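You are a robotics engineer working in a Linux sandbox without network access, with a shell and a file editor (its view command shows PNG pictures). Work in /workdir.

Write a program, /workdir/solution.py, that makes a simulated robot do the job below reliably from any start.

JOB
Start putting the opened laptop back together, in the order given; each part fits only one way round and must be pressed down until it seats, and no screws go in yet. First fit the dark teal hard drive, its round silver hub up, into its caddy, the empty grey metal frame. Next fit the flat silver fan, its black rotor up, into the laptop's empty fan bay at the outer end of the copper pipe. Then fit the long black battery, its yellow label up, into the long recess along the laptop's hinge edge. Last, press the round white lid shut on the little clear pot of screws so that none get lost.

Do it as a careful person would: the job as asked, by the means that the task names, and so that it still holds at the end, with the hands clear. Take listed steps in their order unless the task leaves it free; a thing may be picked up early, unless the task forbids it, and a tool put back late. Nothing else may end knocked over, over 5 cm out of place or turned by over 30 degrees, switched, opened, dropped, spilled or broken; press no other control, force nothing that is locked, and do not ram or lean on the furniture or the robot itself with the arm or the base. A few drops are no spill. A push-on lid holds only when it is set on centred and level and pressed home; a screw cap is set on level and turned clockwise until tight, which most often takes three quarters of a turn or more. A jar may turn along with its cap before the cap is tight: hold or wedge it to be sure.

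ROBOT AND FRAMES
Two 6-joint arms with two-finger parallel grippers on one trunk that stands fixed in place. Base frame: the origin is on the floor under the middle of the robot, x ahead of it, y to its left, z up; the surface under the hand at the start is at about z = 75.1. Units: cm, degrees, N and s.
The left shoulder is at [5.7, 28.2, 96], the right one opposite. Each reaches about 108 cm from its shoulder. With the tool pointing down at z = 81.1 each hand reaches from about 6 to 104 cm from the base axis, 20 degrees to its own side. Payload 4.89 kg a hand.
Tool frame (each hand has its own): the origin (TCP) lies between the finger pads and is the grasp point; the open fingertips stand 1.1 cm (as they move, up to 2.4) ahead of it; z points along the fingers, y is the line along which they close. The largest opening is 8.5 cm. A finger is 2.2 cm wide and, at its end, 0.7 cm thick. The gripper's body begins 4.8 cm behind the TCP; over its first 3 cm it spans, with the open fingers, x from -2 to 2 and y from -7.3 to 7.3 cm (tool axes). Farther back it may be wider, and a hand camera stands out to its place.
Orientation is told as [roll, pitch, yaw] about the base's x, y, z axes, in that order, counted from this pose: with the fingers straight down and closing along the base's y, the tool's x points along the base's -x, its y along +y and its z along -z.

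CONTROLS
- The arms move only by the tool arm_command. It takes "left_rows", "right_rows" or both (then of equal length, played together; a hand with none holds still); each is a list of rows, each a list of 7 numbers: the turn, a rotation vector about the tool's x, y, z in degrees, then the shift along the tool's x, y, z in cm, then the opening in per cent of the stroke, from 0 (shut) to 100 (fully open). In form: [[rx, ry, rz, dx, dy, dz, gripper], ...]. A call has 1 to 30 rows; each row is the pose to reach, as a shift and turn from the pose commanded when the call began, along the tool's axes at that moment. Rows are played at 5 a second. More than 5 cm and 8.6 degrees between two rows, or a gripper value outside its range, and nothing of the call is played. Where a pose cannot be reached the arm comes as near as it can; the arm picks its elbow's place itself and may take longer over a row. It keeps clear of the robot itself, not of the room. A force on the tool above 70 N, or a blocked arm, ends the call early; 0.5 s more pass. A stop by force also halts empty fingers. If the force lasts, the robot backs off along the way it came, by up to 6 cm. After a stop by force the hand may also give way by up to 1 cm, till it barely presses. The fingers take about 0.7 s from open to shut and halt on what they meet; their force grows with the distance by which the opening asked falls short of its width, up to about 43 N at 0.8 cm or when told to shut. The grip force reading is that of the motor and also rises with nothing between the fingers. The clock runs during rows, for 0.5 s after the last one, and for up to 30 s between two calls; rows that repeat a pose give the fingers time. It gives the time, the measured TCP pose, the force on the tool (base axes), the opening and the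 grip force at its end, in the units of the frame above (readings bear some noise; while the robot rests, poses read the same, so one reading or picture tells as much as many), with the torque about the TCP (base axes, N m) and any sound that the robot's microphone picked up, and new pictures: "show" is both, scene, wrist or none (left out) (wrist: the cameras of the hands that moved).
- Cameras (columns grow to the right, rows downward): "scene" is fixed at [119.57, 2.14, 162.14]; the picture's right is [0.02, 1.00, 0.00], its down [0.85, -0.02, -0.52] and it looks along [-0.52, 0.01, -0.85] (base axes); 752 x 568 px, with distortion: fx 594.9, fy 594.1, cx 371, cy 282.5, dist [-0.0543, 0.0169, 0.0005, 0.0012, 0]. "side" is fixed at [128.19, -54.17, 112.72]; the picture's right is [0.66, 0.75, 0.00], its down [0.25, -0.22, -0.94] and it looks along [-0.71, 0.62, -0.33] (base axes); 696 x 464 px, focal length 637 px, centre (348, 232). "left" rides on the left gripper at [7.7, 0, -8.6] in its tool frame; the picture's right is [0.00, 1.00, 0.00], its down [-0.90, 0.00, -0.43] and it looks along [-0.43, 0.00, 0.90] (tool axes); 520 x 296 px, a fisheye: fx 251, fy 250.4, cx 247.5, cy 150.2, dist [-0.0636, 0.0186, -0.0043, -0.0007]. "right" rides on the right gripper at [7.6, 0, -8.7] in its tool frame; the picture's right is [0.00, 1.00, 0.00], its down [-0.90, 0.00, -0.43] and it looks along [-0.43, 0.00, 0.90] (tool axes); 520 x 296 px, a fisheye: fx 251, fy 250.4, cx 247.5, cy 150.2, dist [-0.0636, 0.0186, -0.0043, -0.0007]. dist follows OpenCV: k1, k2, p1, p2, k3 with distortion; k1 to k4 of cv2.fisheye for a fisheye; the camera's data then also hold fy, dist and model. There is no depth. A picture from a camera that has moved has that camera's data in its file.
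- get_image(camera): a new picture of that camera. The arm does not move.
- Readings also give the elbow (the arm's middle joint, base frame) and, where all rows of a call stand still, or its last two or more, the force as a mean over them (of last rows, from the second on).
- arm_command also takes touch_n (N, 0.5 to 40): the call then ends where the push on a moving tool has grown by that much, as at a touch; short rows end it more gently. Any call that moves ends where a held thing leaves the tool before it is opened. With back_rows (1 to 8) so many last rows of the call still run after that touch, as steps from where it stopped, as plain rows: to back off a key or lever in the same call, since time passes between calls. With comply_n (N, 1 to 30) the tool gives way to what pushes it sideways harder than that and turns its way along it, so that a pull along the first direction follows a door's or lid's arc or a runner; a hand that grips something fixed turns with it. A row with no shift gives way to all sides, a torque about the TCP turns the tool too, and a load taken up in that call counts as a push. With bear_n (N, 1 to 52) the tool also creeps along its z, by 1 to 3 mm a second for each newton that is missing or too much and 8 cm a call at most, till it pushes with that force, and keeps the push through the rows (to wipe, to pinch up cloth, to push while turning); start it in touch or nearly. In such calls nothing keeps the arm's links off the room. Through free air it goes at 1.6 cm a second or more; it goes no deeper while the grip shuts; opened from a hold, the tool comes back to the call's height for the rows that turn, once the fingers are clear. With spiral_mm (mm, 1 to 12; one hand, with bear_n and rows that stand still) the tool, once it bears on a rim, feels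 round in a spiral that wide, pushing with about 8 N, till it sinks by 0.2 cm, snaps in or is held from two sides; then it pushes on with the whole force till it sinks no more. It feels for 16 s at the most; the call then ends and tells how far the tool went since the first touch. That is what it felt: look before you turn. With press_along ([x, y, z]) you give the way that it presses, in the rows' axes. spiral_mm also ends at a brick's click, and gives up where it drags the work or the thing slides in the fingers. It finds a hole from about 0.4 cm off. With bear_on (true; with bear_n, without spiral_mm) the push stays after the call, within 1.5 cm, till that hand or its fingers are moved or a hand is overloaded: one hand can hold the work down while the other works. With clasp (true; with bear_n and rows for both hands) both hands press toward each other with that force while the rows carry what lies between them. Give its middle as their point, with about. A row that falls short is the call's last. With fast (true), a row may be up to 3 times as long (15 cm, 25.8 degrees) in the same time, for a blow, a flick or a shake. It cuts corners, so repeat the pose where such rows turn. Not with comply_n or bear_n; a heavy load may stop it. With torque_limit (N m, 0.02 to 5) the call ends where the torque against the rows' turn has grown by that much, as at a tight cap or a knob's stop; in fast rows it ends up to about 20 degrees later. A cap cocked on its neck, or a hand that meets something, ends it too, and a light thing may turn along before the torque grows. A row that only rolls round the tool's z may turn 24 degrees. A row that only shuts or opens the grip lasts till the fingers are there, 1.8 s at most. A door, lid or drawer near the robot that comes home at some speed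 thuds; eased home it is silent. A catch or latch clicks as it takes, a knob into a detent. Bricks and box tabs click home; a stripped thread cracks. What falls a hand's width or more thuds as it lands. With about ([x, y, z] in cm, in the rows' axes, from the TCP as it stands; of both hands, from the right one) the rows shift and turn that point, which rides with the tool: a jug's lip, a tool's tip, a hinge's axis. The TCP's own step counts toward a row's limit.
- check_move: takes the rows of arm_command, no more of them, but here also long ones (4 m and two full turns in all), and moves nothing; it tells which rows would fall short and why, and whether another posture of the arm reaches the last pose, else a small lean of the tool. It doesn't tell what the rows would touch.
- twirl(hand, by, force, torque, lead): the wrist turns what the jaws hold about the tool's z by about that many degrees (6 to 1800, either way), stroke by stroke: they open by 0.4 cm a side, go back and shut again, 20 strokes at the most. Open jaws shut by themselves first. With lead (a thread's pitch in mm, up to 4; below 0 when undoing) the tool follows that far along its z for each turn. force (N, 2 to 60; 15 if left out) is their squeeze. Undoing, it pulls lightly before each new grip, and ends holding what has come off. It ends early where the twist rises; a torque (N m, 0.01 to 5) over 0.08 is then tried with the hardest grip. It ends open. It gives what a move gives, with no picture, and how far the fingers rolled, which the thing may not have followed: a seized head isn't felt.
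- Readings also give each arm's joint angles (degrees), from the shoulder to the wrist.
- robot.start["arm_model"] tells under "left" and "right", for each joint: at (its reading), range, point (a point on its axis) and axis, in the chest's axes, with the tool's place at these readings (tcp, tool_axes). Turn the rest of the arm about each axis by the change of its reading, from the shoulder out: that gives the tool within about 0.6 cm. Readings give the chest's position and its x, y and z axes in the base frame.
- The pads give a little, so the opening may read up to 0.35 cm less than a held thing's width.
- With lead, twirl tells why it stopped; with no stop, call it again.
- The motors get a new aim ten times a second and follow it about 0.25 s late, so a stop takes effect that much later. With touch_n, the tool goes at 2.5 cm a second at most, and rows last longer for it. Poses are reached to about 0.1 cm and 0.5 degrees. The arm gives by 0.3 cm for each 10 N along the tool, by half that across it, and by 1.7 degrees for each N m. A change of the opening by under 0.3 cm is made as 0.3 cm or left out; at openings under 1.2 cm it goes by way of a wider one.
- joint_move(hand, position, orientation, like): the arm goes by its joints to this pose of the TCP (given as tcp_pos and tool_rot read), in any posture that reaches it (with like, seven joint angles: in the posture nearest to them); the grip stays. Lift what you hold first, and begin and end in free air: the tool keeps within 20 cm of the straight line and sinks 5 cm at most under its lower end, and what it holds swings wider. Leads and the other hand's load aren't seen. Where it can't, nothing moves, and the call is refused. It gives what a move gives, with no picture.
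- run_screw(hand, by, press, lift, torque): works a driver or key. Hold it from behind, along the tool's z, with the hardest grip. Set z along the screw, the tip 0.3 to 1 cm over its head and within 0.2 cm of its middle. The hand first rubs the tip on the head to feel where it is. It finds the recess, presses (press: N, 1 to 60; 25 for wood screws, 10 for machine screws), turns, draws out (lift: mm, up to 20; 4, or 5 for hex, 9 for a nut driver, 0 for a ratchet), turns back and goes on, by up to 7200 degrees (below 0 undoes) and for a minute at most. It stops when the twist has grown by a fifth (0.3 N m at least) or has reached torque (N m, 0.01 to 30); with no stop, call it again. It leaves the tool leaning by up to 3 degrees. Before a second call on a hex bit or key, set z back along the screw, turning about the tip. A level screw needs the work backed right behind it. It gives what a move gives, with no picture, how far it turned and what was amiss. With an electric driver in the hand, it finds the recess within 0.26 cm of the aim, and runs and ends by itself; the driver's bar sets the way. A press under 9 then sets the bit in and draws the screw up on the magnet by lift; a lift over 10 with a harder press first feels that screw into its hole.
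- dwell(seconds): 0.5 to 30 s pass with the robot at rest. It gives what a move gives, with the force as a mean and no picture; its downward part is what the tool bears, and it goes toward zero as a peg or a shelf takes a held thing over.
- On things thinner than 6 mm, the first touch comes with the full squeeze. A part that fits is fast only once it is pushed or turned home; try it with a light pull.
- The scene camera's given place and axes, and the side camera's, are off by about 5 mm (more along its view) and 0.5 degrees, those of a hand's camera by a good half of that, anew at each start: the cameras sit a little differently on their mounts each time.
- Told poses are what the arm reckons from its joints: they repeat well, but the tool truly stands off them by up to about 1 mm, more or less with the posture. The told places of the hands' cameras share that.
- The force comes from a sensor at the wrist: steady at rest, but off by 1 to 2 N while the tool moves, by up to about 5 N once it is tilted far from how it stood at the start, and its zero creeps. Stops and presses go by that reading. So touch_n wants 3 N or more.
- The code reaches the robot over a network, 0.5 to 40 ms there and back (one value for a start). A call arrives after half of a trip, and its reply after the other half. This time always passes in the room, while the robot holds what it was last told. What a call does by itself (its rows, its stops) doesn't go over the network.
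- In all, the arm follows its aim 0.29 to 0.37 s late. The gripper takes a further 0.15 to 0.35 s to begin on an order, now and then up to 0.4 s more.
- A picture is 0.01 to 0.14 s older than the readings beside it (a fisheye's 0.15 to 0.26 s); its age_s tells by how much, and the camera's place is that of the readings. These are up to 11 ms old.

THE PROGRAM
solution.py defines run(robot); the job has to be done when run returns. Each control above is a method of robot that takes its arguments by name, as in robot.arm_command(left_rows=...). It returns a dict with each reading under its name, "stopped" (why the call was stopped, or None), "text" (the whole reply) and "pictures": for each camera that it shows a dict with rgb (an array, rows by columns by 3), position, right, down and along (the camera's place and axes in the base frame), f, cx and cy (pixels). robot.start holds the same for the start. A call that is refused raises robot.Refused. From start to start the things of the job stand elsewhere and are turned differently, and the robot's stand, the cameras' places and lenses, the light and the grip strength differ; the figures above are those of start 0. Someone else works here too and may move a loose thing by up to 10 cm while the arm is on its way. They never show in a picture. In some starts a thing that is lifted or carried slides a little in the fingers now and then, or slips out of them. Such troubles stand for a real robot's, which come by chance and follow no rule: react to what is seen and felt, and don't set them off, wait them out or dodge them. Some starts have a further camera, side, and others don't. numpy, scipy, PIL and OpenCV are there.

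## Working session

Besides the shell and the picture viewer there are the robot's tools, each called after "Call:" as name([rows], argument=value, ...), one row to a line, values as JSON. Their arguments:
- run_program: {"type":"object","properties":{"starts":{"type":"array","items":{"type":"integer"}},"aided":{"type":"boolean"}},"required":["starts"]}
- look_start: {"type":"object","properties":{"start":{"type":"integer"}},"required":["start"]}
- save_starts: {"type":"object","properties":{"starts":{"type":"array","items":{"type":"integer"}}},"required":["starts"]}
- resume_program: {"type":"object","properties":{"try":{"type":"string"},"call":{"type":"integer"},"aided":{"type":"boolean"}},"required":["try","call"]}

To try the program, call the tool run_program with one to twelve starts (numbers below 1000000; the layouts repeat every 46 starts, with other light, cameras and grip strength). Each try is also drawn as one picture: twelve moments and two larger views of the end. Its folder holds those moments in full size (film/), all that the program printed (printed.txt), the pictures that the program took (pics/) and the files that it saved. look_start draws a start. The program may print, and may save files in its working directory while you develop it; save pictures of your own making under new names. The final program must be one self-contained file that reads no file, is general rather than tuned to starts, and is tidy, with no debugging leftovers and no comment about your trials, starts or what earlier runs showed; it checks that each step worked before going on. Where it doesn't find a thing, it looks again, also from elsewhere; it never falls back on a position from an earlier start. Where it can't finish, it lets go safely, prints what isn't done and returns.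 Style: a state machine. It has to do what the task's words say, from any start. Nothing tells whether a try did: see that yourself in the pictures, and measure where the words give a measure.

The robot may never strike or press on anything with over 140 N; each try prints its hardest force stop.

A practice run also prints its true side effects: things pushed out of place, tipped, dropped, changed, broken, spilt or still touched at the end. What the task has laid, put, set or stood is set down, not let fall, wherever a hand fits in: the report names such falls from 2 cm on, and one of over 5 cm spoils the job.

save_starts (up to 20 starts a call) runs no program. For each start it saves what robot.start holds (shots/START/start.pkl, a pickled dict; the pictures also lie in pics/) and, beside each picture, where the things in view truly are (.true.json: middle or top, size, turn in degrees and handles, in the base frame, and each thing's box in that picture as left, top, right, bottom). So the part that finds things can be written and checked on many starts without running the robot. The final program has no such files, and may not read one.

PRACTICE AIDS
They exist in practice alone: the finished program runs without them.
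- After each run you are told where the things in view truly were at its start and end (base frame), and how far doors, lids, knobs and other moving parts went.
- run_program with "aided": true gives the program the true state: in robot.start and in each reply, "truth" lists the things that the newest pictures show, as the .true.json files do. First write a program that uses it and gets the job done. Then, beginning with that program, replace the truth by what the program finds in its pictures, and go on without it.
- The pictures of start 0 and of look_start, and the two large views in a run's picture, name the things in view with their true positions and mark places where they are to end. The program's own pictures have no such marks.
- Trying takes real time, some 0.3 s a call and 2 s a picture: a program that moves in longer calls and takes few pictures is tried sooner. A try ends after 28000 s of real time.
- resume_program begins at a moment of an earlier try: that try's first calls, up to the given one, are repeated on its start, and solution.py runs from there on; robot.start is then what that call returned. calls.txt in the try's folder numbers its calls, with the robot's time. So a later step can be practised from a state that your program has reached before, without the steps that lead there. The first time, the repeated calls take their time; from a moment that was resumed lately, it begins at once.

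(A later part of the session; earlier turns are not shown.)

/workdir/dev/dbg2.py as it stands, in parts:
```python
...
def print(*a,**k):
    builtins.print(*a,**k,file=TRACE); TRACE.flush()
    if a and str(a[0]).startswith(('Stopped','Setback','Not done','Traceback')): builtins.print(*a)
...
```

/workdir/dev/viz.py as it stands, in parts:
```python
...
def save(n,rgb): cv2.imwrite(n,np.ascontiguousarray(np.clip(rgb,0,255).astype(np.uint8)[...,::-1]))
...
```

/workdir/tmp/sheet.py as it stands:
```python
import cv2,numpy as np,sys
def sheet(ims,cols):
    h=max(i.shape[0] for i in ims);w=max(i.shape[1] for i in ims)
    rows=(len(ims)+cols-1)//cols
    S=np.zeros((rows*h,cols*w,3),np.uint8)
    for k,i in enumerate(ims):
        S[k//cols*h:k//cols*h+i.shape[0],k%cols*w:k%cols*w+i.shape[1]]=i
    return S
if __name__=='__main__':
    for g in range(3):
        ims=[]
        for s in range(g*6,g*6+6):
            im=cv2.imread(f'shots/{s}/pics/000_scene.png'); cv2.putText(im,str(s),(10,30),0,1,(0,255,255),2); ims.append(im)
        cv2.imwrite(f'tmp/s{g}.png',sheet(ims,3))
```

```bash
cd /workdir && sed -n 292,345p src/f_job.py; cat src/c_models.py; cat src/e_arm.py
```

```text
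            self.haul(peeks[0])
            if self.confirm(self.step.holder, self.look_at_held(), KNOWN):
                return self.lower
        return self.put_aside

    def lower(self):
        """Feel the part down into its holder and push it home; where it meets an edge, try a little aside."""
        step, hand = self.step, self.hand
        self.haul(self.entry().at_height(TABLE_Z + step.carry), step=0.6)
        if not self.confirm(step.holder, self.look_at_held(), KNOWN, may_hide=True):
            return self.carry
        x, y, yaw = NUDGES[self.failures["lower"] % len(NUDGES)]
        goal = self.entry() @ self.held.inverse()
        goal = Pose(goal.p + turn(UP * goal.yaw) @ [x * step.nudge[0], y * step.nudge[1], 0], turn(UP * yaw) @ goal.R)
        if step.holder is CADDY:
            goal = self.square_caddy(goal)
        else:
            hand.settle(goal.at_height(hand.pose.p[2] - 0.3))
        touched = hand.feel_down(goal.raised(-0.35), stage=0.35)
        self.check_hold()
        if touched and hand.tips_over(Pose.flat(0, 0, TABLE_Z)) < step.landing:
            # The fingers land on the caddy's rails before the drive is down; a loosened part has its turn first.
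            if step.holder is not CADDY and not self.ear.loosened:
                hand.push(step.force)
            return self.let_go
        self.failures["lower"] += 1
        self.haul((hand.pose @ self.held).at_height(TABLE_Z + step.carry), step=0.5)
        return self.lower if touched and self.failures["lower"] % len(NUDGES) else self.put_aside

    def put_aside(self):
        """Set the part down at the chosen place, or else where it came from."""
        place = self.aside or self.home
        self.haul(place.raised(self.step.carry))
        if self.hand.feel_down((place @ self.held.inverse()).raised(-0.6)):
            self.hand.push(4.0)
        return self.let_go

    def let_go(self):
        """Open the fingers and rise clear."""
        if self.held is not None:
            self.poses[self.step.part] = self.hand.pose @ self.held
        self.held = None
        self.hand.open_to(self.step.release)
        self.hand.rise(2.5)
        return self.find

    def press(self):
        """Set the fingertips on the part, rub it toward its seat and press it home."""
        step, part, seated = self.step, self.poses[self.step.part], self.seated()
        travel = step.rub * (seated.p - part.p) * [1, 1, 0] * (apart(part, seated) > 0.12)
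        hand, start = self.fingertip_pose(part([0, 0, step.part.top]) - travel / 3, step.span,
                                          [part.yaw + yaw for yaw in (0, 90, 180, -90)], travel)
        self.use(hand)
        hand.order = step.span


# Each drawing has its origin on the thing's underside; the laptop's is on the table under it.
DRIVE = Drawing("hard drive", 0.7, [
    (DARK, None, box(-5, 5, -3.5, 3.5)),
    (GOLD, None, box(-5, -4.55, -2.05, 2.25)),
    (TEAL, None, [(-4.52, -3.3), (1.24, -3.31), (2.19, -2.4), (2.2, 2.82), (1.59, 3.31), (-4.52, 3.3)]),
    (PALE, 0.67, disc(-0.4, 0, 1.12)), (GOLD, None, disc(-0.4, 0, 0.97)), (PALE, None, disc(-0.4, 0, 0.45)),
    *[(STEEL, 0.7, disc(x, y, 0.31)) for x in (-3.6, 4.06) for y in (-3.085, 3.085)],
    (PALE, 0.69, box(-2.54, -1.97, -2.33, -1.28)), (PALE, 0.6, box(2.8, 3.61, 1.17, 2.02)),
    *[(PALE, 0.6, disc(x, y, 0.19)) for x, y in ((2.61, 0.49), (4.21, 0.99), (3.61, -2.01))]])

CADDY = Drawing("caddy", 0.5, [
    (DARK, None, box(-5, 4.8, -3.55, 3.55)),
    (CLOTH, 0.06, box(-4.2, 3.61, -2.78, 2.8)),
    (GREY, None, box(4.1, 4.8, -3.55, 3.55)),
    (STEEL, 0.47, box(4.75, 4.86, -3.5, 3.5)),
    (STEEL, 0.52, box(4.8, 5.8, 2.49, 3.16)), (STEEL, 0.52, box(4.8, 5.8, -3.14, -2.45)),
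    (STEEL, 0.49, disc(5.85, 2.82, 0.33)), (STEEL, 0.49, disc(5.85, -2.82, 0.33)),
    (STEEL, 0.86, box(-6.05, 4.9, 3.56, 3.66)), (STEEL, 0.86, box(-6.05, 4.9, -3.63, -3.53)),
    (STEEL, 0.87, disc(-6.02, 3.32, 0.31)), (STEEL, 0.87, disc(-6.02, -3.25, 0.31)),
    *[(DARK, None, disc(x, y, 0.12)) for x, y in ((5.85, 2.82), (5.85, -2.82), (-6.02, 3.32), (-6.02, -3.25))]],
    pitch=0.25)

FAN = Drawing("fan", 0.7, [
    (PALE, 0.71, [(-3.47, -3.1), (0.44, -3.0), (1.61, -2.72), (2.32, -2.26), (2.86, -1.63), (3.17, -0.84),
                  (3.35, 0.23), (3.19, 1.29), (2.79, 2.36), (2.16, 3.19), (1.32, 3.8), (0.61, 4.04),
                  (-0.71, 4.21), (-3.49, 4.06)]),
    (WHITE, None, box(-3.6, -2.65, -0.4, 3.2)),
    (BLACK, 0.68, disc(-0.02, -0.02, 1.99)), (DARK, None, disc(0, 0, 1.15))])

BATTERY = Drawing("battery", 1.0, [
    (DARK, None, [(-14.35, -1.15), (-5.2, -1.15), (-5.2, -1.7), (14.35, -1.55), (14.35, 1.7), (-14.35, 1.7)]),
    (YELLOW, 0.98, box(-5.14, 4.84, -1.63, -0.43)), (WHITE, 0.98, box(4.84, 9.59, -1.63, -0.43))])

POT = Drawing("pot", 1.65, [(STEEL, 1.65, disc(0, 0, 1.66)), (CLOTH, 1.65, disc(0, 0, 1.56))], pitch=0.15, round_=True)

LID = Drawing("lid", 0.7, [(WHITE, 0.68, disc(0, 0, 1.86))], pitch=0.15, round_=True)

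LAPTOP = Drawing("laptop", 1.4, [
    (DARK, None, box(-17.45, 17.45, -12.3, 12.2)),
    (PALE, None, box(-16.7, 17, -3.8, 8.65)), (PALE, None, box(-15, -3.6, -11.6, -3.7)),
    (BLUE, None, box(-3, 17.3, -12, 1)),
    (DARK, 1.04, box(-12.57, -5.64, -10.52, -4.99)), (DARK, 1.03, box(-14.34, -13.33, -10.91, -7.74)),
    (DARK, None, box(-2, 0.4, 6.1, 8.3)), (DARK, None, box(2.7, 6.6, 6.15, 8.3)), (DARK, None, box(6, 8.2, 1.2, 3)),
    (DARK, 1.1, box(9.8, 13.65, 8.59, 9.6)),
    (WHITE, 1.55, box(-1.54, 0.41, 6.86, 7.73)),
    (GREEN, None, box(3.65, 5.85, 1, 3.9)), (WHITE, 1.66, box(3.65, 5.85, 1.6, 3.25)),
    (STEEL, 1.43, [(14.01, 9.25), (17.1, 9.36), (17.06, 11.39), (15.42, 11.38), (15.3, 10.52), (14.06, 10.41)]),
    (DARK, 1.46, disc(14.52, 9.92, 0.19)), (DARK, 1.46, disc(16.18, 9.93, 0.19)),
    (GREY, 1.47, [(-17.52, 9.83), (-14.38, 9.76), (-14.45, 10.36), (-15.83, 10.41), (-15.88, 11.28), (-17.52, 11.22)]),
    (STEEL, None, box(15.9, 16.9, 1.2, 8.3)),
    (COPPER, None, [(5.75, -3.25), (11.14, -3.19), (12.77, -2.8), (14.14, -2.13), (15.18, -1.11), (15.73, 0.03),
                    (15.95, 1.24), (15.9, 4.78), (14.95, 4.78), (14.95, 0.6), (14.2, -0.9), (13.28, -1.63),
                    (11.98, -2.17), (10.56, -2.37), (5.73, -2.59)]),
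    (DARK, 2.03, box(14.88, 15.91, 1.42, 1.99)), (WHITE, 2.05, box(14.95, 15.9, 4.76, 8.43)),
    (YELLOW, 1.85, box(16.06, 17.41, 0.36, 1.06)),
    *[(WHITE, 1.7, disc(x, y, 0.29)) for x, y in ((10.54, -0.22), (11.24, -0.23), (11.93, -0.49), (11.84, -1.25))],
    (WHITE, 1.56, box(9.62, 10.2, 0, 1.03)),
    (GREEN, None, box(4.3, 11.2, -7.65, -5)), (WHITE, 1.66, box(5.19, 10.52, -6.86, -5.75)),
    (WHITE, 1.56, box(13.77, 15.38, -5.1, -4.37)), (WHITE, 1.73, box(15.86, 17.37, -4.67, -3.07)),
    (WHITE, 1.74, box(15.38, 17.41, -8.56, -7.35)), (WHITE, None, box(1.89, 3.15, -11.35, -10)),
    *[(DARK, 1.05, disc(x, y, 0.14)) for x, y in ((-11.07, 7.93), (-7.4, 7.93), (-7.42, 4.93), (-10.32, 2.93),
                                                 (-6.3, 2.97), (-11.02, 0.97), (-6.98, 1.0), (-15.37, 3.0))],
    (GREY, 1.02, box(-5.37, -3.8, 5.65, 6.29)), (GREY, 1.02, box(-5.37, -3.81, -0.06, 0.59))], pitch=0.25)


# ------------------------------------------------------------------ the hands

STROKE = 8.5
CAMERA_PLACE = np.array([-7.65, 0.0, 8.65])
TRAVEL_Z = TABLE_Z + 7.0
TOUCH = 3.5
OUT_OF_REACH = "out of reach"


def hand_pose(place, yaw, lean=0.0):
    """A hand that looks along yaw; with a lean above zero its fingers point that way too."""
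    return Pose(place, turn(UP * yaw) @ turn([0.0, -lean, 0.0]))


def tips_at(spot, yaw, lean, opening):
    """The hand's pose with its fingertips either side of a spot, their lowest edge at its height."""
    pose = hand_pose(spot, yaw, lean)
    return pose.raised(1.1 * slant(lean)).moved(pose.R[:, 2] * tip_reach(opening))


class Stuck(Exception):
    """The job cannot be finished."""


class Ear:
    """Follows the sounds: a part snaps as it seats, and pops as it comes out again."""

    def __init__(self):
        self.snapped = False        # the part in hand has seated
        self.loosened = False       # a part of an earlier step has come out

    def listen(self, reply):
        for line in re.findall(r"^heard.*", reply["text"], re.MULTILINE):
            for sound in re.findall(r"snap|click|pop", line):
                self.loosened |= sound == "pop" and not self.snapped
                self.snapped = sound != "pop"


class Hand:
    """An arm with its gripper and camera.

    Its poses are those of the tool frame stood upright: z runs up the fingers to the wrist,
    y is the line along which they close, and the camera looks along x.
    """

    def __init__(self, robot, side, ear):
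        self.robot, self.side, self.ear = robot, side, ear
        self.sign = 1 if side == "left" else -1
        self.base = np.array([6.0, 42.0 * self.sign, 96.0])
        self.mount = None
        self.read(robot.start)
        self.aim, self.order = self.pose, self.opening

    def read(self, reply):
        angles = Rotation.from_euler("xyz", reply[self.side + "_tool_rot"], degrees=True)
        self.pose = Pose(reply[self.side + "_tcp_pos"], angles.as_matrix())
        self.force = np.array(reply[self.side + "_wrist_force"], float)
        self.opening = reply[self.side + "_grip_width"]

    def tips_over(self, frame):
        """The height of the fingertips' lowest edge in a frame."""
        pose = frame.inverse() @ self.pose
        return pose([0, 0, -tip_reach(self.opening)])[2] - 1.1 * abs(pose.R[2, 0])

    def posture(self, pose):
        """The arm's heading, how far it has to stretch and the angle of its last joint."""
        wrist = pose.p + 24.2 * pose.R[:, 2] - self.base
        offset = np.arcsin(min(1.0, 13.4 / np.hypot(*wrist[:2])))
        heading = np.degrees(np.arctan2(wrist[1], wrist[0]) + self.sign * offset)
        across = along(heading + 90)
        link = np.cross(across, pose.R[:, 2])
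        link /= np.linalg.norm(link)
        joint = wrist - 10.0 * link
        roll = np.degrees(np.arctan2(np.cross(link, pose.R[:, 0]) @ pose.R[:, 2], link @ pose.R[:, 0]))
        return heading, float(np.linalg.norm(joint - across * (joint @ across))), float(roll)

    def spare(self, pose):
        """How much reach is left at a pose; below zero the arm cannot get there."""
        _, stretch, roll = self.posture(pose)
        return min(stretch - 20.0, 80.6 - stretch, (171.0 - abs(roll)) / 4)

    def viewpoint(self, spot, height=16.0, swing=0.0):
        """The most upright pose in reach from which the camera looks at a spot on the table, or None."""
        yaw = self.posture(hand_pose(spot, 0.0))[0] + swing
        for lean in (0.0, 10.0, 20.0, 30.0):
            eye = np.r_[spot[:2], TABLE_Z + height] - along(yaw) * height * np.tan(np.radians(lean + 16))
            pose = hand_pose(eye, yaw, lean) @ Pose.flat(*-CAMERA_PLACE)
            if self.spare(pose) > 1.0:
                return pose
        return None

    def path(self, goal, step):
        """Poses from the present aim to the goal; the wrist turns the way that its range allows."""
        ends = []
        for pose in (self.aim, goal):
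            heading = self.posture(pose)[0]
            lean = Rotation.from_matrix(pose.R @ turn(UP * -pose.yaw)).as_rotvec(degrees=True)
            ends.append(np.r_[pose.p, heading + wrap(pose.yaw - heading), lean])
        change = ends[1] - ends[0]
        count = int(np.ceil(max(1, np.linalg.norm(change[:3]) / step, np.linalg.norm(change[3:]) / min(8, 3 * step))))
        ways = (ends[0] + change * k / count for k in range(1, count + 1))
        return [Pose(way[:3], turn(way[4:]) @ turn(UP * way[3])) for way in ways]

    def play(self, poses, **options):
        """Go through the poses; gives why the arm stopped early, or None."""
        for first in range(0, len(poses), 20):
            batch = poses[first:first + 20]
            steps = [self.aim.inverse() @ pose for pose in batch]
            rows = [np.r_[FLIP @ Rotation.from_matrix(step.R).as_rotvec(degrees=True), FLIP @ step.p,
                          np.clip(100 * self.order / STROKE, 0, 100)].tolist() for step in steps]
            reply = self.robot.arm_command(**{self.side + "_rows": rows}, **options)
            self.read(reply)
            self.ear.listen(reply)
            self.aim = batch[-1]
            astray = np.linalg.norm(self.pose.p - self.aim.p) > 1.0 + 0.06 * np.linalg.norm(self.force)
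            short = OUT_OF_REACH in reply["text"] or (astray and not reply["stopped"])
            if short or reply["stopped"]:
                self.aim = self.pose
                return OUT_OF_REACH if short else reply["stopped"]
        return None

    def move(self, goal, step=3.0, rest=0, **options):
        poses = self.path(goal, step)
        return self.play(poses + poses[-1:] * rest, **options)

    def fly(self, goal):
        """Take the empty hand up, across and down to a pose, and let it come to rest."""
        self.rise(TRAVEL_Z - self.aim.p[2], step=3.0)
        for pose, step, rest in ((goal.at_height(max(TRAVEL_Z, goal.p[2])), 3.0, 0), (goal, 2.0, 2)):
            for _ in range(4):
                if self.move(pose, step, rest) != OUT_OF_REACH:
                    break
            if np.linalg.norm(self.pose.p - pose.p) > 1.5:
                raise Stuck(f"the {self.side} arm cannot get where it has to")

    def steer(self, goal, step=1.0, **options):
        """A short move through free air that allows for how far the arm stands off its aim."""
        return self.move(goal @ self.pose.inverse() @ self.aim, step, **options)

    def settle(self, goal):
        for _ in range(3):
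            self.steer(goal, rest=2)
            miss = goal.inverse() @ self.pose
            if np.linalg.norm(miss.p) < 0.05 and abs(miss.yaw) < 0.2:
                break

    def feel_down(self, goal, stage=3.0):
        """Sink straight to a pose, in stages of that depth; tells whether something was touched."""
        depth = self.pose.p[2] - goal.p[2]
        heights = np.linspace(depth, 0.0, max(1, int(np.ceil(depth / stage))) + 1)[1:]
        return any(self.steer(goal.raised(height), 0.12, touch_n=TOUCH) for height in heights)

    def push(self, force):
        """Bear down on what is touched until it snaps or the force is reached, then ease off."""
        unloaded, top = self.force[2], self.pose.p[2]
        while self.force[2] - unloaded < force and top - self.aim.p[2] < 3.0:
            home = self.ear.snapped
            if self.move(self.aim.raised(-0.2), step=0.1) or home:
                break
        self.move(self.aim.at_height(max(self.aim.p[2], self.pose.p[2] - 0.15)), step=0.3, rest=1)

    def tug(self):
        """Pull lightly at what is held and come back; gives the force that this took."""
        unloaded = self.force[2]
        self.move(self.aim.raised(0.3), step=0.1, rest=2)
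        pull = unloaded - self.force[2]
        self.move(self.aim.raised(-0.3), step=0.1, rest=1)
        return pull

    def rise(self, height, step=1.0):
        goal = self.aim.raised(height)
        if height > 0.3 and self.move(goal, step):
            self.move(goal, step)

    def open_to(self, width):
        self.order = float(np.clip(width, 0.0, STROKE))
        self.play([self.aim] * 6)

    def park(self):
        self.order = STROKE
        self.fly(hand_pose([42.0, 50.0 * self.sign, 100.0], 0.0))

    def look(self):
        reply = self.robot.get_image(camera=self.side)
        self.ear.listen(reply)
        return View(reply["pictures"][self.side], self.mount, self.pose @ Pose([0, 0, 0], FLIP), self.opening)

    def look_from(self, pose):
        self.order = STROKE
        self.fly(pose)
        return self.look()
```

```bash
cd /workdir && grep -E "JUDGE|PICK|SLIDE|PINCH|feel|LET_GO" runs/051_start139/trace.txt | sed -n 40,110p | cut -c1-150; echo ------; grep -E "JUDGE|PICK|SLIDE|PINCH|feel|LET_GO" runs/051_start140/trace.txt | sed -n 1,90p | cut -c1-150; ls runs/051_start139/pics | head -80
```

```text
     feel True off goal (-0.01 0.12 0.56 | -0.10 t0.0) tip 0.57 F [0.2 0.2 0.4] w 8.51
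t336 c220 LET_GO hard drive [left] held None w 7.77
t347 c229 JUDGE hard drive [left] miss (-0.85 -0.66 0.37 | -0.19 t6.6) snapped False
t347 c229 PICK hard drive [left] left hold 0 180 0 spare 4.4 2.3 aside None
     feel True off goal (0.01 0.02 1.07 | -0.33 t0.3) tip 1.29 F [ 0.5 -0.3  1.4] w 8.12
t355 c234 LET_GO hard drive [left] held None w 8.12
t367 c243 JUDGE hard drive [left] miss (-0.84 -0.67 0.39 | -0.14 t6.7) snapped False
t367 c243 PICK hard drive [left] left hold 1 180 0 spare 3.7 1.7 aside None
     feel True off goal (0.02 0.07 1.00 | -0.33 t0.3) tip 1.27 F [0.  0.4 1.2] w 8.12
t375 c248 LET_GO hard drive [left] held None w 8.12
t387 c257 JUDGE hard drive [left] miss (-0.82 -0.69 0.39 | -0.18 t6.7) snapped False
t387 c257 PICK hard drive [left] left hold 2 180 0 spare 5.0 2.8 aside None
     feel True off goal (0.02 0.03 1.07 | -0.13 t0.5) tip 1.27 F [ 0.1 -0.2  1.7] w 8.12
t395 c262 LET_GO hard drive [left] held None w 8.12
t407 c271 JUDGE hard drive [left] miss (-0.83 -0.68 0.37 | -0.13 t6.8) snapped False
t407 c271 SLIDE hard drive [left] 
     feel True off goal (0.00 -0.02 0.71 | -0.14 t0.4) tip 1.34 F [-0.3 -0.2  1. ] w 3.56
t425 c285 JUDGE hard drive [left] miss (-0.80 -0.71 0.38 | 0.29 t7.1) snapped False
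t425 c285 PICK hard drive [left] left hold 0 180 0 spare 4.1 1.9 aside None
     feel True off goal (-0.02 0.03 1.09 | -0.32 t0.1) tip 1.32 F [0.3 0.1 1.3] w 8.12
t433 c290 LET_GO hard drive [left] held None w 8.12
t445 c299 JUDGE hard drive [left] miss (-0.82 -0.75 0.38 | 0.19 t6.9) snapped False
t445 c299 PICK hard drive [left] left hold 1 180 0 spare 3.3 1.2 aside None
     feel True off goal (0.00 0.02 1.03 | 0.19 t0.1) tip 1.28 F [-0.2 -0.2  1.7] w 8.12
t453 c304 LET_GO hard drive [left] held None w 8.12
t464 c313 JUDGE hard drive [left] miss (-0.78 -0.71 0.38 | 0.16 t6.8) snapped False
t464 c313 PICK hard drive [left] left hold 2 180 0 spare 4.5 2.3 aside None
     feel True off goal (-0.04 -0.02 1.04 | 0.19 t0.2) tip 1.23 F [ 0.3 -0.5  2. ] w 8.12
t473 c318 LET_GO hard drive [left] held None w 8.12
t484 c327 JUDGE hard drive [left] miss (-0.80 -0.70 0.38 | 0.32 t6.9) snapped False
t484 c327 SLIDE hard drive [left] 
     feel True off goal (0.05 0.07 0.45 | 0.26 t0.1) tip 1.09 F [0.5 0.  0.8] w 3.52
t503 c341 JUDGE hard drive [left] miss (-1.15 -0.76 0.39 | 0.31 t6.9) snapped False
t503 c341 PICK hard drive [left] left hold 0 180 0 spare 3.7 1.7 aside None
     feel True off goal (0.01 0.07 1.08 | -0.09 t0.4) tip 1.32 F [0.4 0.2 1.2] w 8.12
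t511 c346 LET_GO hard drive [left] held None w 8.12
t523 c355 JUDGE hard drive [left] miss (-1.13 -0.77 0.40 | 0.36 t7.1) snapped False
t523 c355 PICK hard drive [left] left hold 1 180 0 spare 3.1 1.0 aside None
     feel True off goal (0.02 -0.03 1.06 | -0.21 t0.1) tip 1.32 F [0.2 0.  2.1] w 8.12
t531 c360 LET_GO hard drive [left] held None w 8.12
t543 c369 JUDGE hard drive [left] miss (-1.11 -0.76 0.38 | 0.44 t7.1) snapped False
t543 c369 PICK hard drive [left] left hold 2 180 0 spare 4.3 2.1 aside None
     feel True off goal (0.01 0.05 1.11 | -0.12 t0.1) tip 1.31 F [ 0.5 -0.6  1.2] w 8.12
t551 c374 LET_GO hard drive [left] held None w 8.12
t563 c383 JUDGE hard drive [left] miss (-1.12 -0.74 0.38 | 0.54 t7.1) snapped False
t563 c383 SLIDE hard drive [left] 
     feel True off goal (0.02 0.03 0.47 | -0.00 t0.2) tip 1.10 F [0.6 0.1 1.3] w 3.52
t581 c397 JUDGE hard drive [left] miss (-1.15 -0.82 0.39 | 0.47 t6.9) snapped False
t581 c397 PICK hard drive [left] left hold 0 180 -5 spare 1.8 -0.2 aside None
     feel True off goal (-0.10 -0.01 1.07 | -0.22 t0.3) tip 1.33 F [0.5 0.1 1.2] w 8.12
t590 c402 LET_GO hard drive [left] held None w 8.12
t601 c411 JUDGE hard drive [left] miss (-1.10 -0.79 0.39 | 0.55 t6.9) snapped False
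t601 c411 PICK hard drive [left] left hold 1 180 0 spare 1.7 -0.2 aside None
     feel True off goal (-0.02 0.02 1.03 | 0.04 t0.2) tip 1.29 F [ 0.1 -0.4  1.2] w 8.12
t609 c416 LET_GO hard drive [left] held None w 8.12
t621 c425 JUDGE hard drive [left] miss (-1.14 -0.79 0.40 | 0.66 t7.1) snapped False
t621 c425 PICK hard drive [left] left hold 2 180 0 spare 3.1 1.0 aside None
     feel True off goal (0.04 0.07 1.07 | 0.31 t0.3) tip 1.31 F [-0.2 -0.3  1. ] w 8.16
t629 c430 LET_GO hard drive [left] held None w 8.16
t641 c439 JUDGE hard drive [left] miss (-1.16 -0.79 0.40 | 0.61 t7.1) snapped False
t646 c445 JUDGE hard drive [left] miss (-1.09 -0.81 0.40 | 0.63 t7.1) snapped False
t646 c445 SLIDE hard drive [left] 
     feel True off goal (0.09 0.03 0.45 | -0.01 t0.2) tip 1.11 F [ 0.1 -0.2  0.6] w 3.56
t665 c459 JUDGE hard drive [left] miss (-0.77 -0.81 0.39 | 0.87 t7.2) snapped False
t665 c459 SLIDE hard drive [left] 
     feel True off goal (0.02 0.00 0.46 | 0.22 t0.2) tip 1.09 F [-0.4 -0.5  1.3] w 3.48
t684 c473 JUDGE hard drive [left] miss (-0.78 -0.80 0.38 | 1.22 t7.2) snapped False
t684 c473 SLIDE hard drive [left] 
     feel True off goal (0.07 -0.00 0.46 | -0.16 t0.1) tip 1.10 F [-0.2 -0.2  1.1] w 3.52
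t702 c487 JUDGE hard drive [left] miss (-0.75 -0.81 0.38 | 1.33 t7.1) snapped False
t702 c487 SLIDE hard drive [left] 
------
t39 c20 JUDGE hard drive [left] miss (8.25 -11.30 -0.06 | -156.45 t0.0) snapped False
t39 c20 PICK hard drive [left] left hold 0 0 0 spare 16.0 0.2 aside None
     feel True off goal (0.03 0.01 0.19 | 0.18 t0.1) tip -0.02 F [-0.1  0.3  0.4] w 8.14
t62 c34 LET_GO hard drive [left] held (0.01 0.03 -1.95 | -0.11 t0.4) w 6.95 miss (-1.01 0.79 2.14 | -2.90 t0.2)
t78 c44 JUDGE hard drive [left] miss (-1.01 0.64 0.40 | -2.40 t5.8) snapped False
t78 c44 SLIDE hard drive [left] 
     feel True off goal (-0.03 0.01 0.77 | -0.21 t0.1) tip 1.43 F [-0.6  0.2  1.2] w 3.53
t97 c58 JUDGE hard drive [left] miss (-0.79 0.62 0.41 | -2.37 t5.6) snapped False
t97 c58 SLIDE hard drive [left] 
     feel True off goal (0.02 0.01 0.78 | 0.10 t0.4) tip 1.44 F [0.  0.4 1.2] w 3.53
t116 c72 JUDGE hard drive [left] miss (-0.73 0.64 0.41 | -2.30 t5.5) snapped False
t116 c72 SLIDE hard drive [left] 
     feel True off goal (-0.01 -0.01 0.75 | -0.23 t0.4) tip 1.42 F [-0.3  0.   0.6] w 3.56
t135 c86 JUDGE hard drive [left] miss (-0.75 0.65 0.38 | -1.99 t5.5) snapped False
t135 c86 SLIDE hard drive [left] 
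     feel True off goal (0.00 0.03 0.81 | -0.02 t0.2) tip 1.45 F [-0.4  0.1  1. ] w 3.56
t154 c100 JUDGE hard drive [left] miss (-0.75 0.62 0.43 | -1.63 t5.7) snapped False
t154 c100 SLIDE hard drive [left] 
     feel True off goal (0.02 -0.05 0.78 | -0.20 t0.2) tip 1.46 F [ 0.  -0.4  0.5] w 3.49
t174 c114 JUDGE hard drive [left] miss (-0.70 0.61 0.39 | -1.31 t5.6) snapped False
t174 c114 SLIDE hard drive [left] 
     feel True off goal (0.02 0.06 0.78 | 0.18 t0.2) tip 1.43 F [-0.8  0.2  0.6] w 3.53
t193 c128 JUDGE hard drive [left] miss (-0.68 0.60 0.40 | -1.28 t5.6) snapped False
t193 c128 SLIDE hard drive [left] 
     feel True off goal (0.02 -0.03 0.77 | 0.14 t0.2) tip 1.43 F [-0.3  0.   0.6] w 3.53
t212 c142 JUDGE hard drive [left] miss (-0.70 0.58 0.38 | -1.06 t5.6) snapped False
t212 c142 PINCH hard drive [left] 
     feel True off goal (-0.00 -0.01 0.54 | 0.07 t0.0) tip 0.54 F [-1.1 -0.2  0.9] w 8.53
t227 c150 LET_GO hard drive [left] held None w 7.49
t237 c159 JUDGE hard drive [left] miss (-0.70 0.27 0.40 | -3.40 t5.4) snapped False
t237 c159 PINCH hard drive [left] 
     feel True off goal (0.01 -0.10 0.51 | -0.07 t0.1) tip 0.52 F [-0.5 -1.4  1.7] w 8.53
t253 c168 LET_GO hard drive [left] held None w 7.49
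t263 c177 JUDGE hard drive [left] miss (-0.71 0.25 0.37 | -3.37 t4.7) snapped False
t263 c177 PINCH hard drive [left] 
     feel True off goal (-0.06 -0.04 0.55 | 0.19 t0.1) tip 0.55 F [ 0.2 -1.6  1.2] w 8.5
t278 c185 LET_GO hard drive [left] held None w 7.49
t288 c194 JUDGE hard drive [left] miss (-0.75 0.25 0.41 | -3.38 t5.2) snapped False
t288 c194 PICK hard drive [left] left hold 0 180 0 spare 11.3 11.9 aside None
     feel False off goal (-0.05 0.08 0.12 | 0.37 t0.2) tip 0.40 F [-0.9  0.   3.3] w 8.14
t302 c204 LET_GO hard drive [left] held None w 5.76
t314 c213 JUDGE hard drive [left] miss (-0.73 0.24 0.39 | -3.35 t4.6) snapped False
t314 c213 PICK hard drive [left] left hold 1 180 0 spare 9.2 9.8 aside None
     feel False off goal (-0.01 -0.02 0.05 | -0.16 t0.2) tip 0.31 F [-0.6 -0.2  1. ] w 8.06
t329 c223 LET_GO hard drive [left] held None w 6.05
t340 c232 JUDGE hard drive [left] miss (-0.75 0.23 0.38 | -3.37 t4.7) snapped False
t340 c232 PICK hard drive [left] left hold 2 180 0 spare 13.3 13.8 aside None
     feel False off goal (0.08 -0.02 0.11 | 0.19 t0.3) tip 0.32 F [-0.5 -0.7  1.7] w 8.06
t354 c242 LET_GO hard drive [left] held None w 5.72
t365 c251 JUDGE hard drive [left] miss (-0.76 0.28 0.44 | -3.44 t5.0) snapped False
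t365 c251 SLIDE hard drive [left] 
     feel True off goal (0.06 -0.04 0.72 | -0.04 t0.1) tip 1.42 F [0.3 0.2 0. ] w 3.53
t384 c265 JUDGE hard drive [left] miss (-0.79 0.24 0.40 | -3.42 t4.8) snapped False
t384 c265 PICK hard drive [left] left hold 0 180 0 spare 11.2 11.7 aside None
     feel False off goal (-0.04 0.05 0.13 | 0.22 t0.2) tip 0.36 F [-0.7 -0.6  2. ] w 8.14
t398 c274 LET_GO hard drive [left] held None w 6.12
t408 c283 JUDGE hard drive [left] miss (-0.80 0.26 0.42 | -3.35 t4.9) snapped False
t408 c283 PICK hard drive [left] left hold 1 180 0 spare 9.0 9.7 aside None
     feel False off goal (0.00 -0.00 0.08 | -0.03 t0.1) tip 0.37 F [-0.2 -0.6  1.6] w 8.14
t422 c292 LET_GO hard drive [left] held None w 5.83
t434 c301 JUDGE hard drive [left] miss (-0.85 0.38 0.40 | -3.76 t5.6) snapped False
t434 c301 PICK hard drive [left] left hold 2 180 0 spare 12.9 13.7 aside None
     feel False off goal (0.03 0.03 0.13 | -0.16 t0.5) tip 0.37 F [-0.9 -1.1  3.2] w 8.17
t449 c311 LET_GO hard drive [left] held None w 5.87
t460 c320 JUDGE hard drive [left] miss (-0.94 0.21 0.39 | -3.54 t5.4) snapped False
t460 c320 SLIDE hard drive [left] 
     feel True off goal (-0.03 0.01 0.75 | 0.14 t0.0) tip 1.40 F [-0.1 -0.4  0.7] w 3.49
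t479 c334 JUDGE hard drive [left] miss (-0.93 0.26 0.37 | -3.53 t5.2) snapped False
t479 c334 PICK hard drive [left] left hold 0 180 0 spare 9.8 10.6 aside None
     feel False off goal (-0.06 0.06 0.16 | -0.12 t0.1) tip 0.38 F [-1.4 -0.7  2.7] w 8.17
t495 c344 LET_GO hard drive [left] held None w 5.9
t507 c353 JUDGE hard drive [left] miss (-0.90 0.26 0.36 | -3.47 t5.1) snapped False
t507 c353 PICK hard drive [left] left hold 1 180 0 spare 7.6 8.5 aside None
     feel False off goal (-0.02 0.01 0.13 | 0.18 t0.3) tip 0.37 F [-0.7 -0.7  1.9] w 8.14
t522 c363 LET_GO hard drive [left] held None w 6.08
t534 c372 JUDGE hard drive [left] miss (-0.94 0.24 0.39 | -3.44 t5.0) snapped False
t534 c372 PICK hard drive [left] left hold 2 180 0 spare 11.7 12.6 aside None
     feel True off goal (-0.01 0.04 0.13 | 0.18 t0.3) tip 0.34 F [ 0.8 -1.2  1.4] w 8.14
t546 c380 LET_GO hard drive [left] held None w 5.87
t558 c389 JUDGE hard drive [left] miss (-0.93 0.29 0.39 | -3.33 t5.4) snapped False
t558 c389 SLIDE hard drive [left] 
     feel True off goal (0.02 -0.01 0.76 | -0.32 t0.3) tip 1.40 F [ 0.7 -0.9  0.2] w 3.49
t577 c403 JUDGE hard drive [left] miss (-0.94 0.24 0.43 | -3.46 t4.8) snapped False
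t577 c403 PICK hard drive [left] left hold 0 180 0 spare 8.9 9.8 aside None
     feel False off goal (0.07 0.05 0.08 | 0.02 t0.2) tip 0.36 F [ 0.5 -0.8  1.5] w 8.14
t592 c413 LET_GO hard drive [left] held None w 6.08
t604 c422 JUDGE hard drive [left] miss (-0.94 0.27 0.40 | -3.57 t4.9) snapped False
t604 c422 PICK hard drive [left] left hold 1 180 0 spare 6.9 7.8 aside None
     feel True off goal (0.01 -0.03 0.59 | 0.05 t0.2) tip 0.86 F [-0.2 -0.1 -0.3] w 8.14
t618 c432 LET_GO hard drive [left] held None w 6.08
000_left.json
000_left.png
000_right.json
000_right.png
000_scene.json
000_scene.png
000_side.json
000_side.png
006_scene.json
006_scene.png
010_left.json
010_left.png
014_left.json
014_left.png
017_left.json
017_left.png
021_left.json
021_left.png
024_left.json
024_left.png
028_left.json
028_left.png
033_left.json
033_left.png
035_left.json
035_left.png
046_left.json
046_left.png
049_left.json
049_left.png
058_right.json
058_right.png
062_right.json
062_right.png
066_right.json
066_right.png
070_right.json
070_right.png
077_right.json
077_right.png
079_right.json
079_right.png
089_right.json
089_right.png
093_right.json
093_right.png
096_right.json
096_right.png
106_right.json
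106_right.png
109_right.json
109_right.png
113_right.json
113_right.png
122_right.json
122_right.png
125_right.json
125_right.png
134_left.json
134_left.png
143_left.json
143_left.png
146_left.json
146_left.png
149_left.json
149_left.png
158_left.json
158_left.png
162_left.json
162_left.png
165_left.json
165_left.png
174_left.json
174_left.png
177_left.json
177_left.png
180_left.json
180_left.png
189_left.json
189_left.png
```

```bash
cd /workdir && cat dev/sheet.py; ls runs/051_start139/pics | grep png | sed -n 40,70p | tr '\n' ' '; ls runs/051_start140/pics | grep png | sed -n 25,70p | tr '\n' ' '
```

```text
# usage: sheet.py RUN zoom cols n1,n2,... -> tmp/a.png (pictures from runs/RUN/pics)
import sys,glob
from PIL import Image,ImageDraw
r,z,c,ns=sys.argv[1],float(sys.argv[2]),int(sys.argv[3]),sys.argv[4].split(',')
ims=[]
for n in ns:
    f=glob.glob(f'/workdir/runs/{r}/pics/{int(n):03d}_*.png')[0]
    im=Image.open(f).convert('RGB'); im=im.resize((int(520*z),int(296*z)),Image.LANCZOS); ImageDraw.Draw(im).text((4,4),f.split('/')[-1],fill='yellow'); ims.append(im)
w,h=ims[0].size; o=Image.new('RGB',(w*c,h*((len(ims)+c-1)//c)))
for n,im in enumerate(ims): o.paste(im,(n%c*w,n//c*h))
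o.save('/workdir/tmp/a.png')
189_left.png 192_left.png 196_left.png 205_left.png 208_left.png 211_left.png 223_left.png 226_left.png 230_left.png 243_left.png 246_left.png 249_left.png 261_left.png 265_left.png 268_left.png 276_left.png 280_left.png 283_left.png 291_left.png 295_left.png 298_left.png 306_left.png 310_left.png 313_left.png 321_left.png 324_left.png 328_left.png 336_left.png 339_left.png 342_left.png 351_left.png 1012_left.png 1015_left.png 1023_left.png 1026_left.png 1029_left.png 102_left.png 1037_left.png 1040_left.png 1043_left.png 1055_left.png 1058_left.png 105_left.png 1062_left.png 1073_left.png 1076_left.png 1079_left.png 108_left.png 1091_left.png 1094_left.png 1097_left.png 1103_left.png 1111_left.png 1114_left.png 1117_left.png 1123_left.png 1130_left.png 1133_left.png 1136_left.png 1142_left.png 1149_left.png 1152_left.png 1155_left.png 1163_left.png 1166_left.png 1170_left.png 1176_left.png 1183_left.png 1186_left.png 1189_left.png 118_left.png 1195_left.png 1202_left.png 1205_left.png 1208_left.png 1214_left.png 121_left.png 
```

```bash
cd /workdir && python - <<'E'
from PIL import Image
import glob
fs=['runs/051_start139/pics/208_left.png','runs/051_start139/pics/211_left.png','runs/051_start139/pics/246_left.png']
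fs+=sorted(glob.glob('runs/051_start140/pics/1[789]?_left.png'))[:3]
print(fs)
o=Image.new('RGB',(780*2,444*3))
for n,f in enumerate(fs):
    im=Image.open(f).convert('RGB').crop((130,60,390,208)).resize((780,444),Image.LANCZOS)
    o.paste(im,(n//3*780,n%3*444))
o.save('tmp/a.png')
E
```

```text
['runs/051_start139/pics/208_left.png', 'runs/051_start139/pics/211_left.png', 'runs/051_start139/pics/246_left.png', 'runs/051_start140/pics/172_left.png', 'runs/051_start140/pics/185_left.png', 'runs/051_start140/pics/188_left.png']
```

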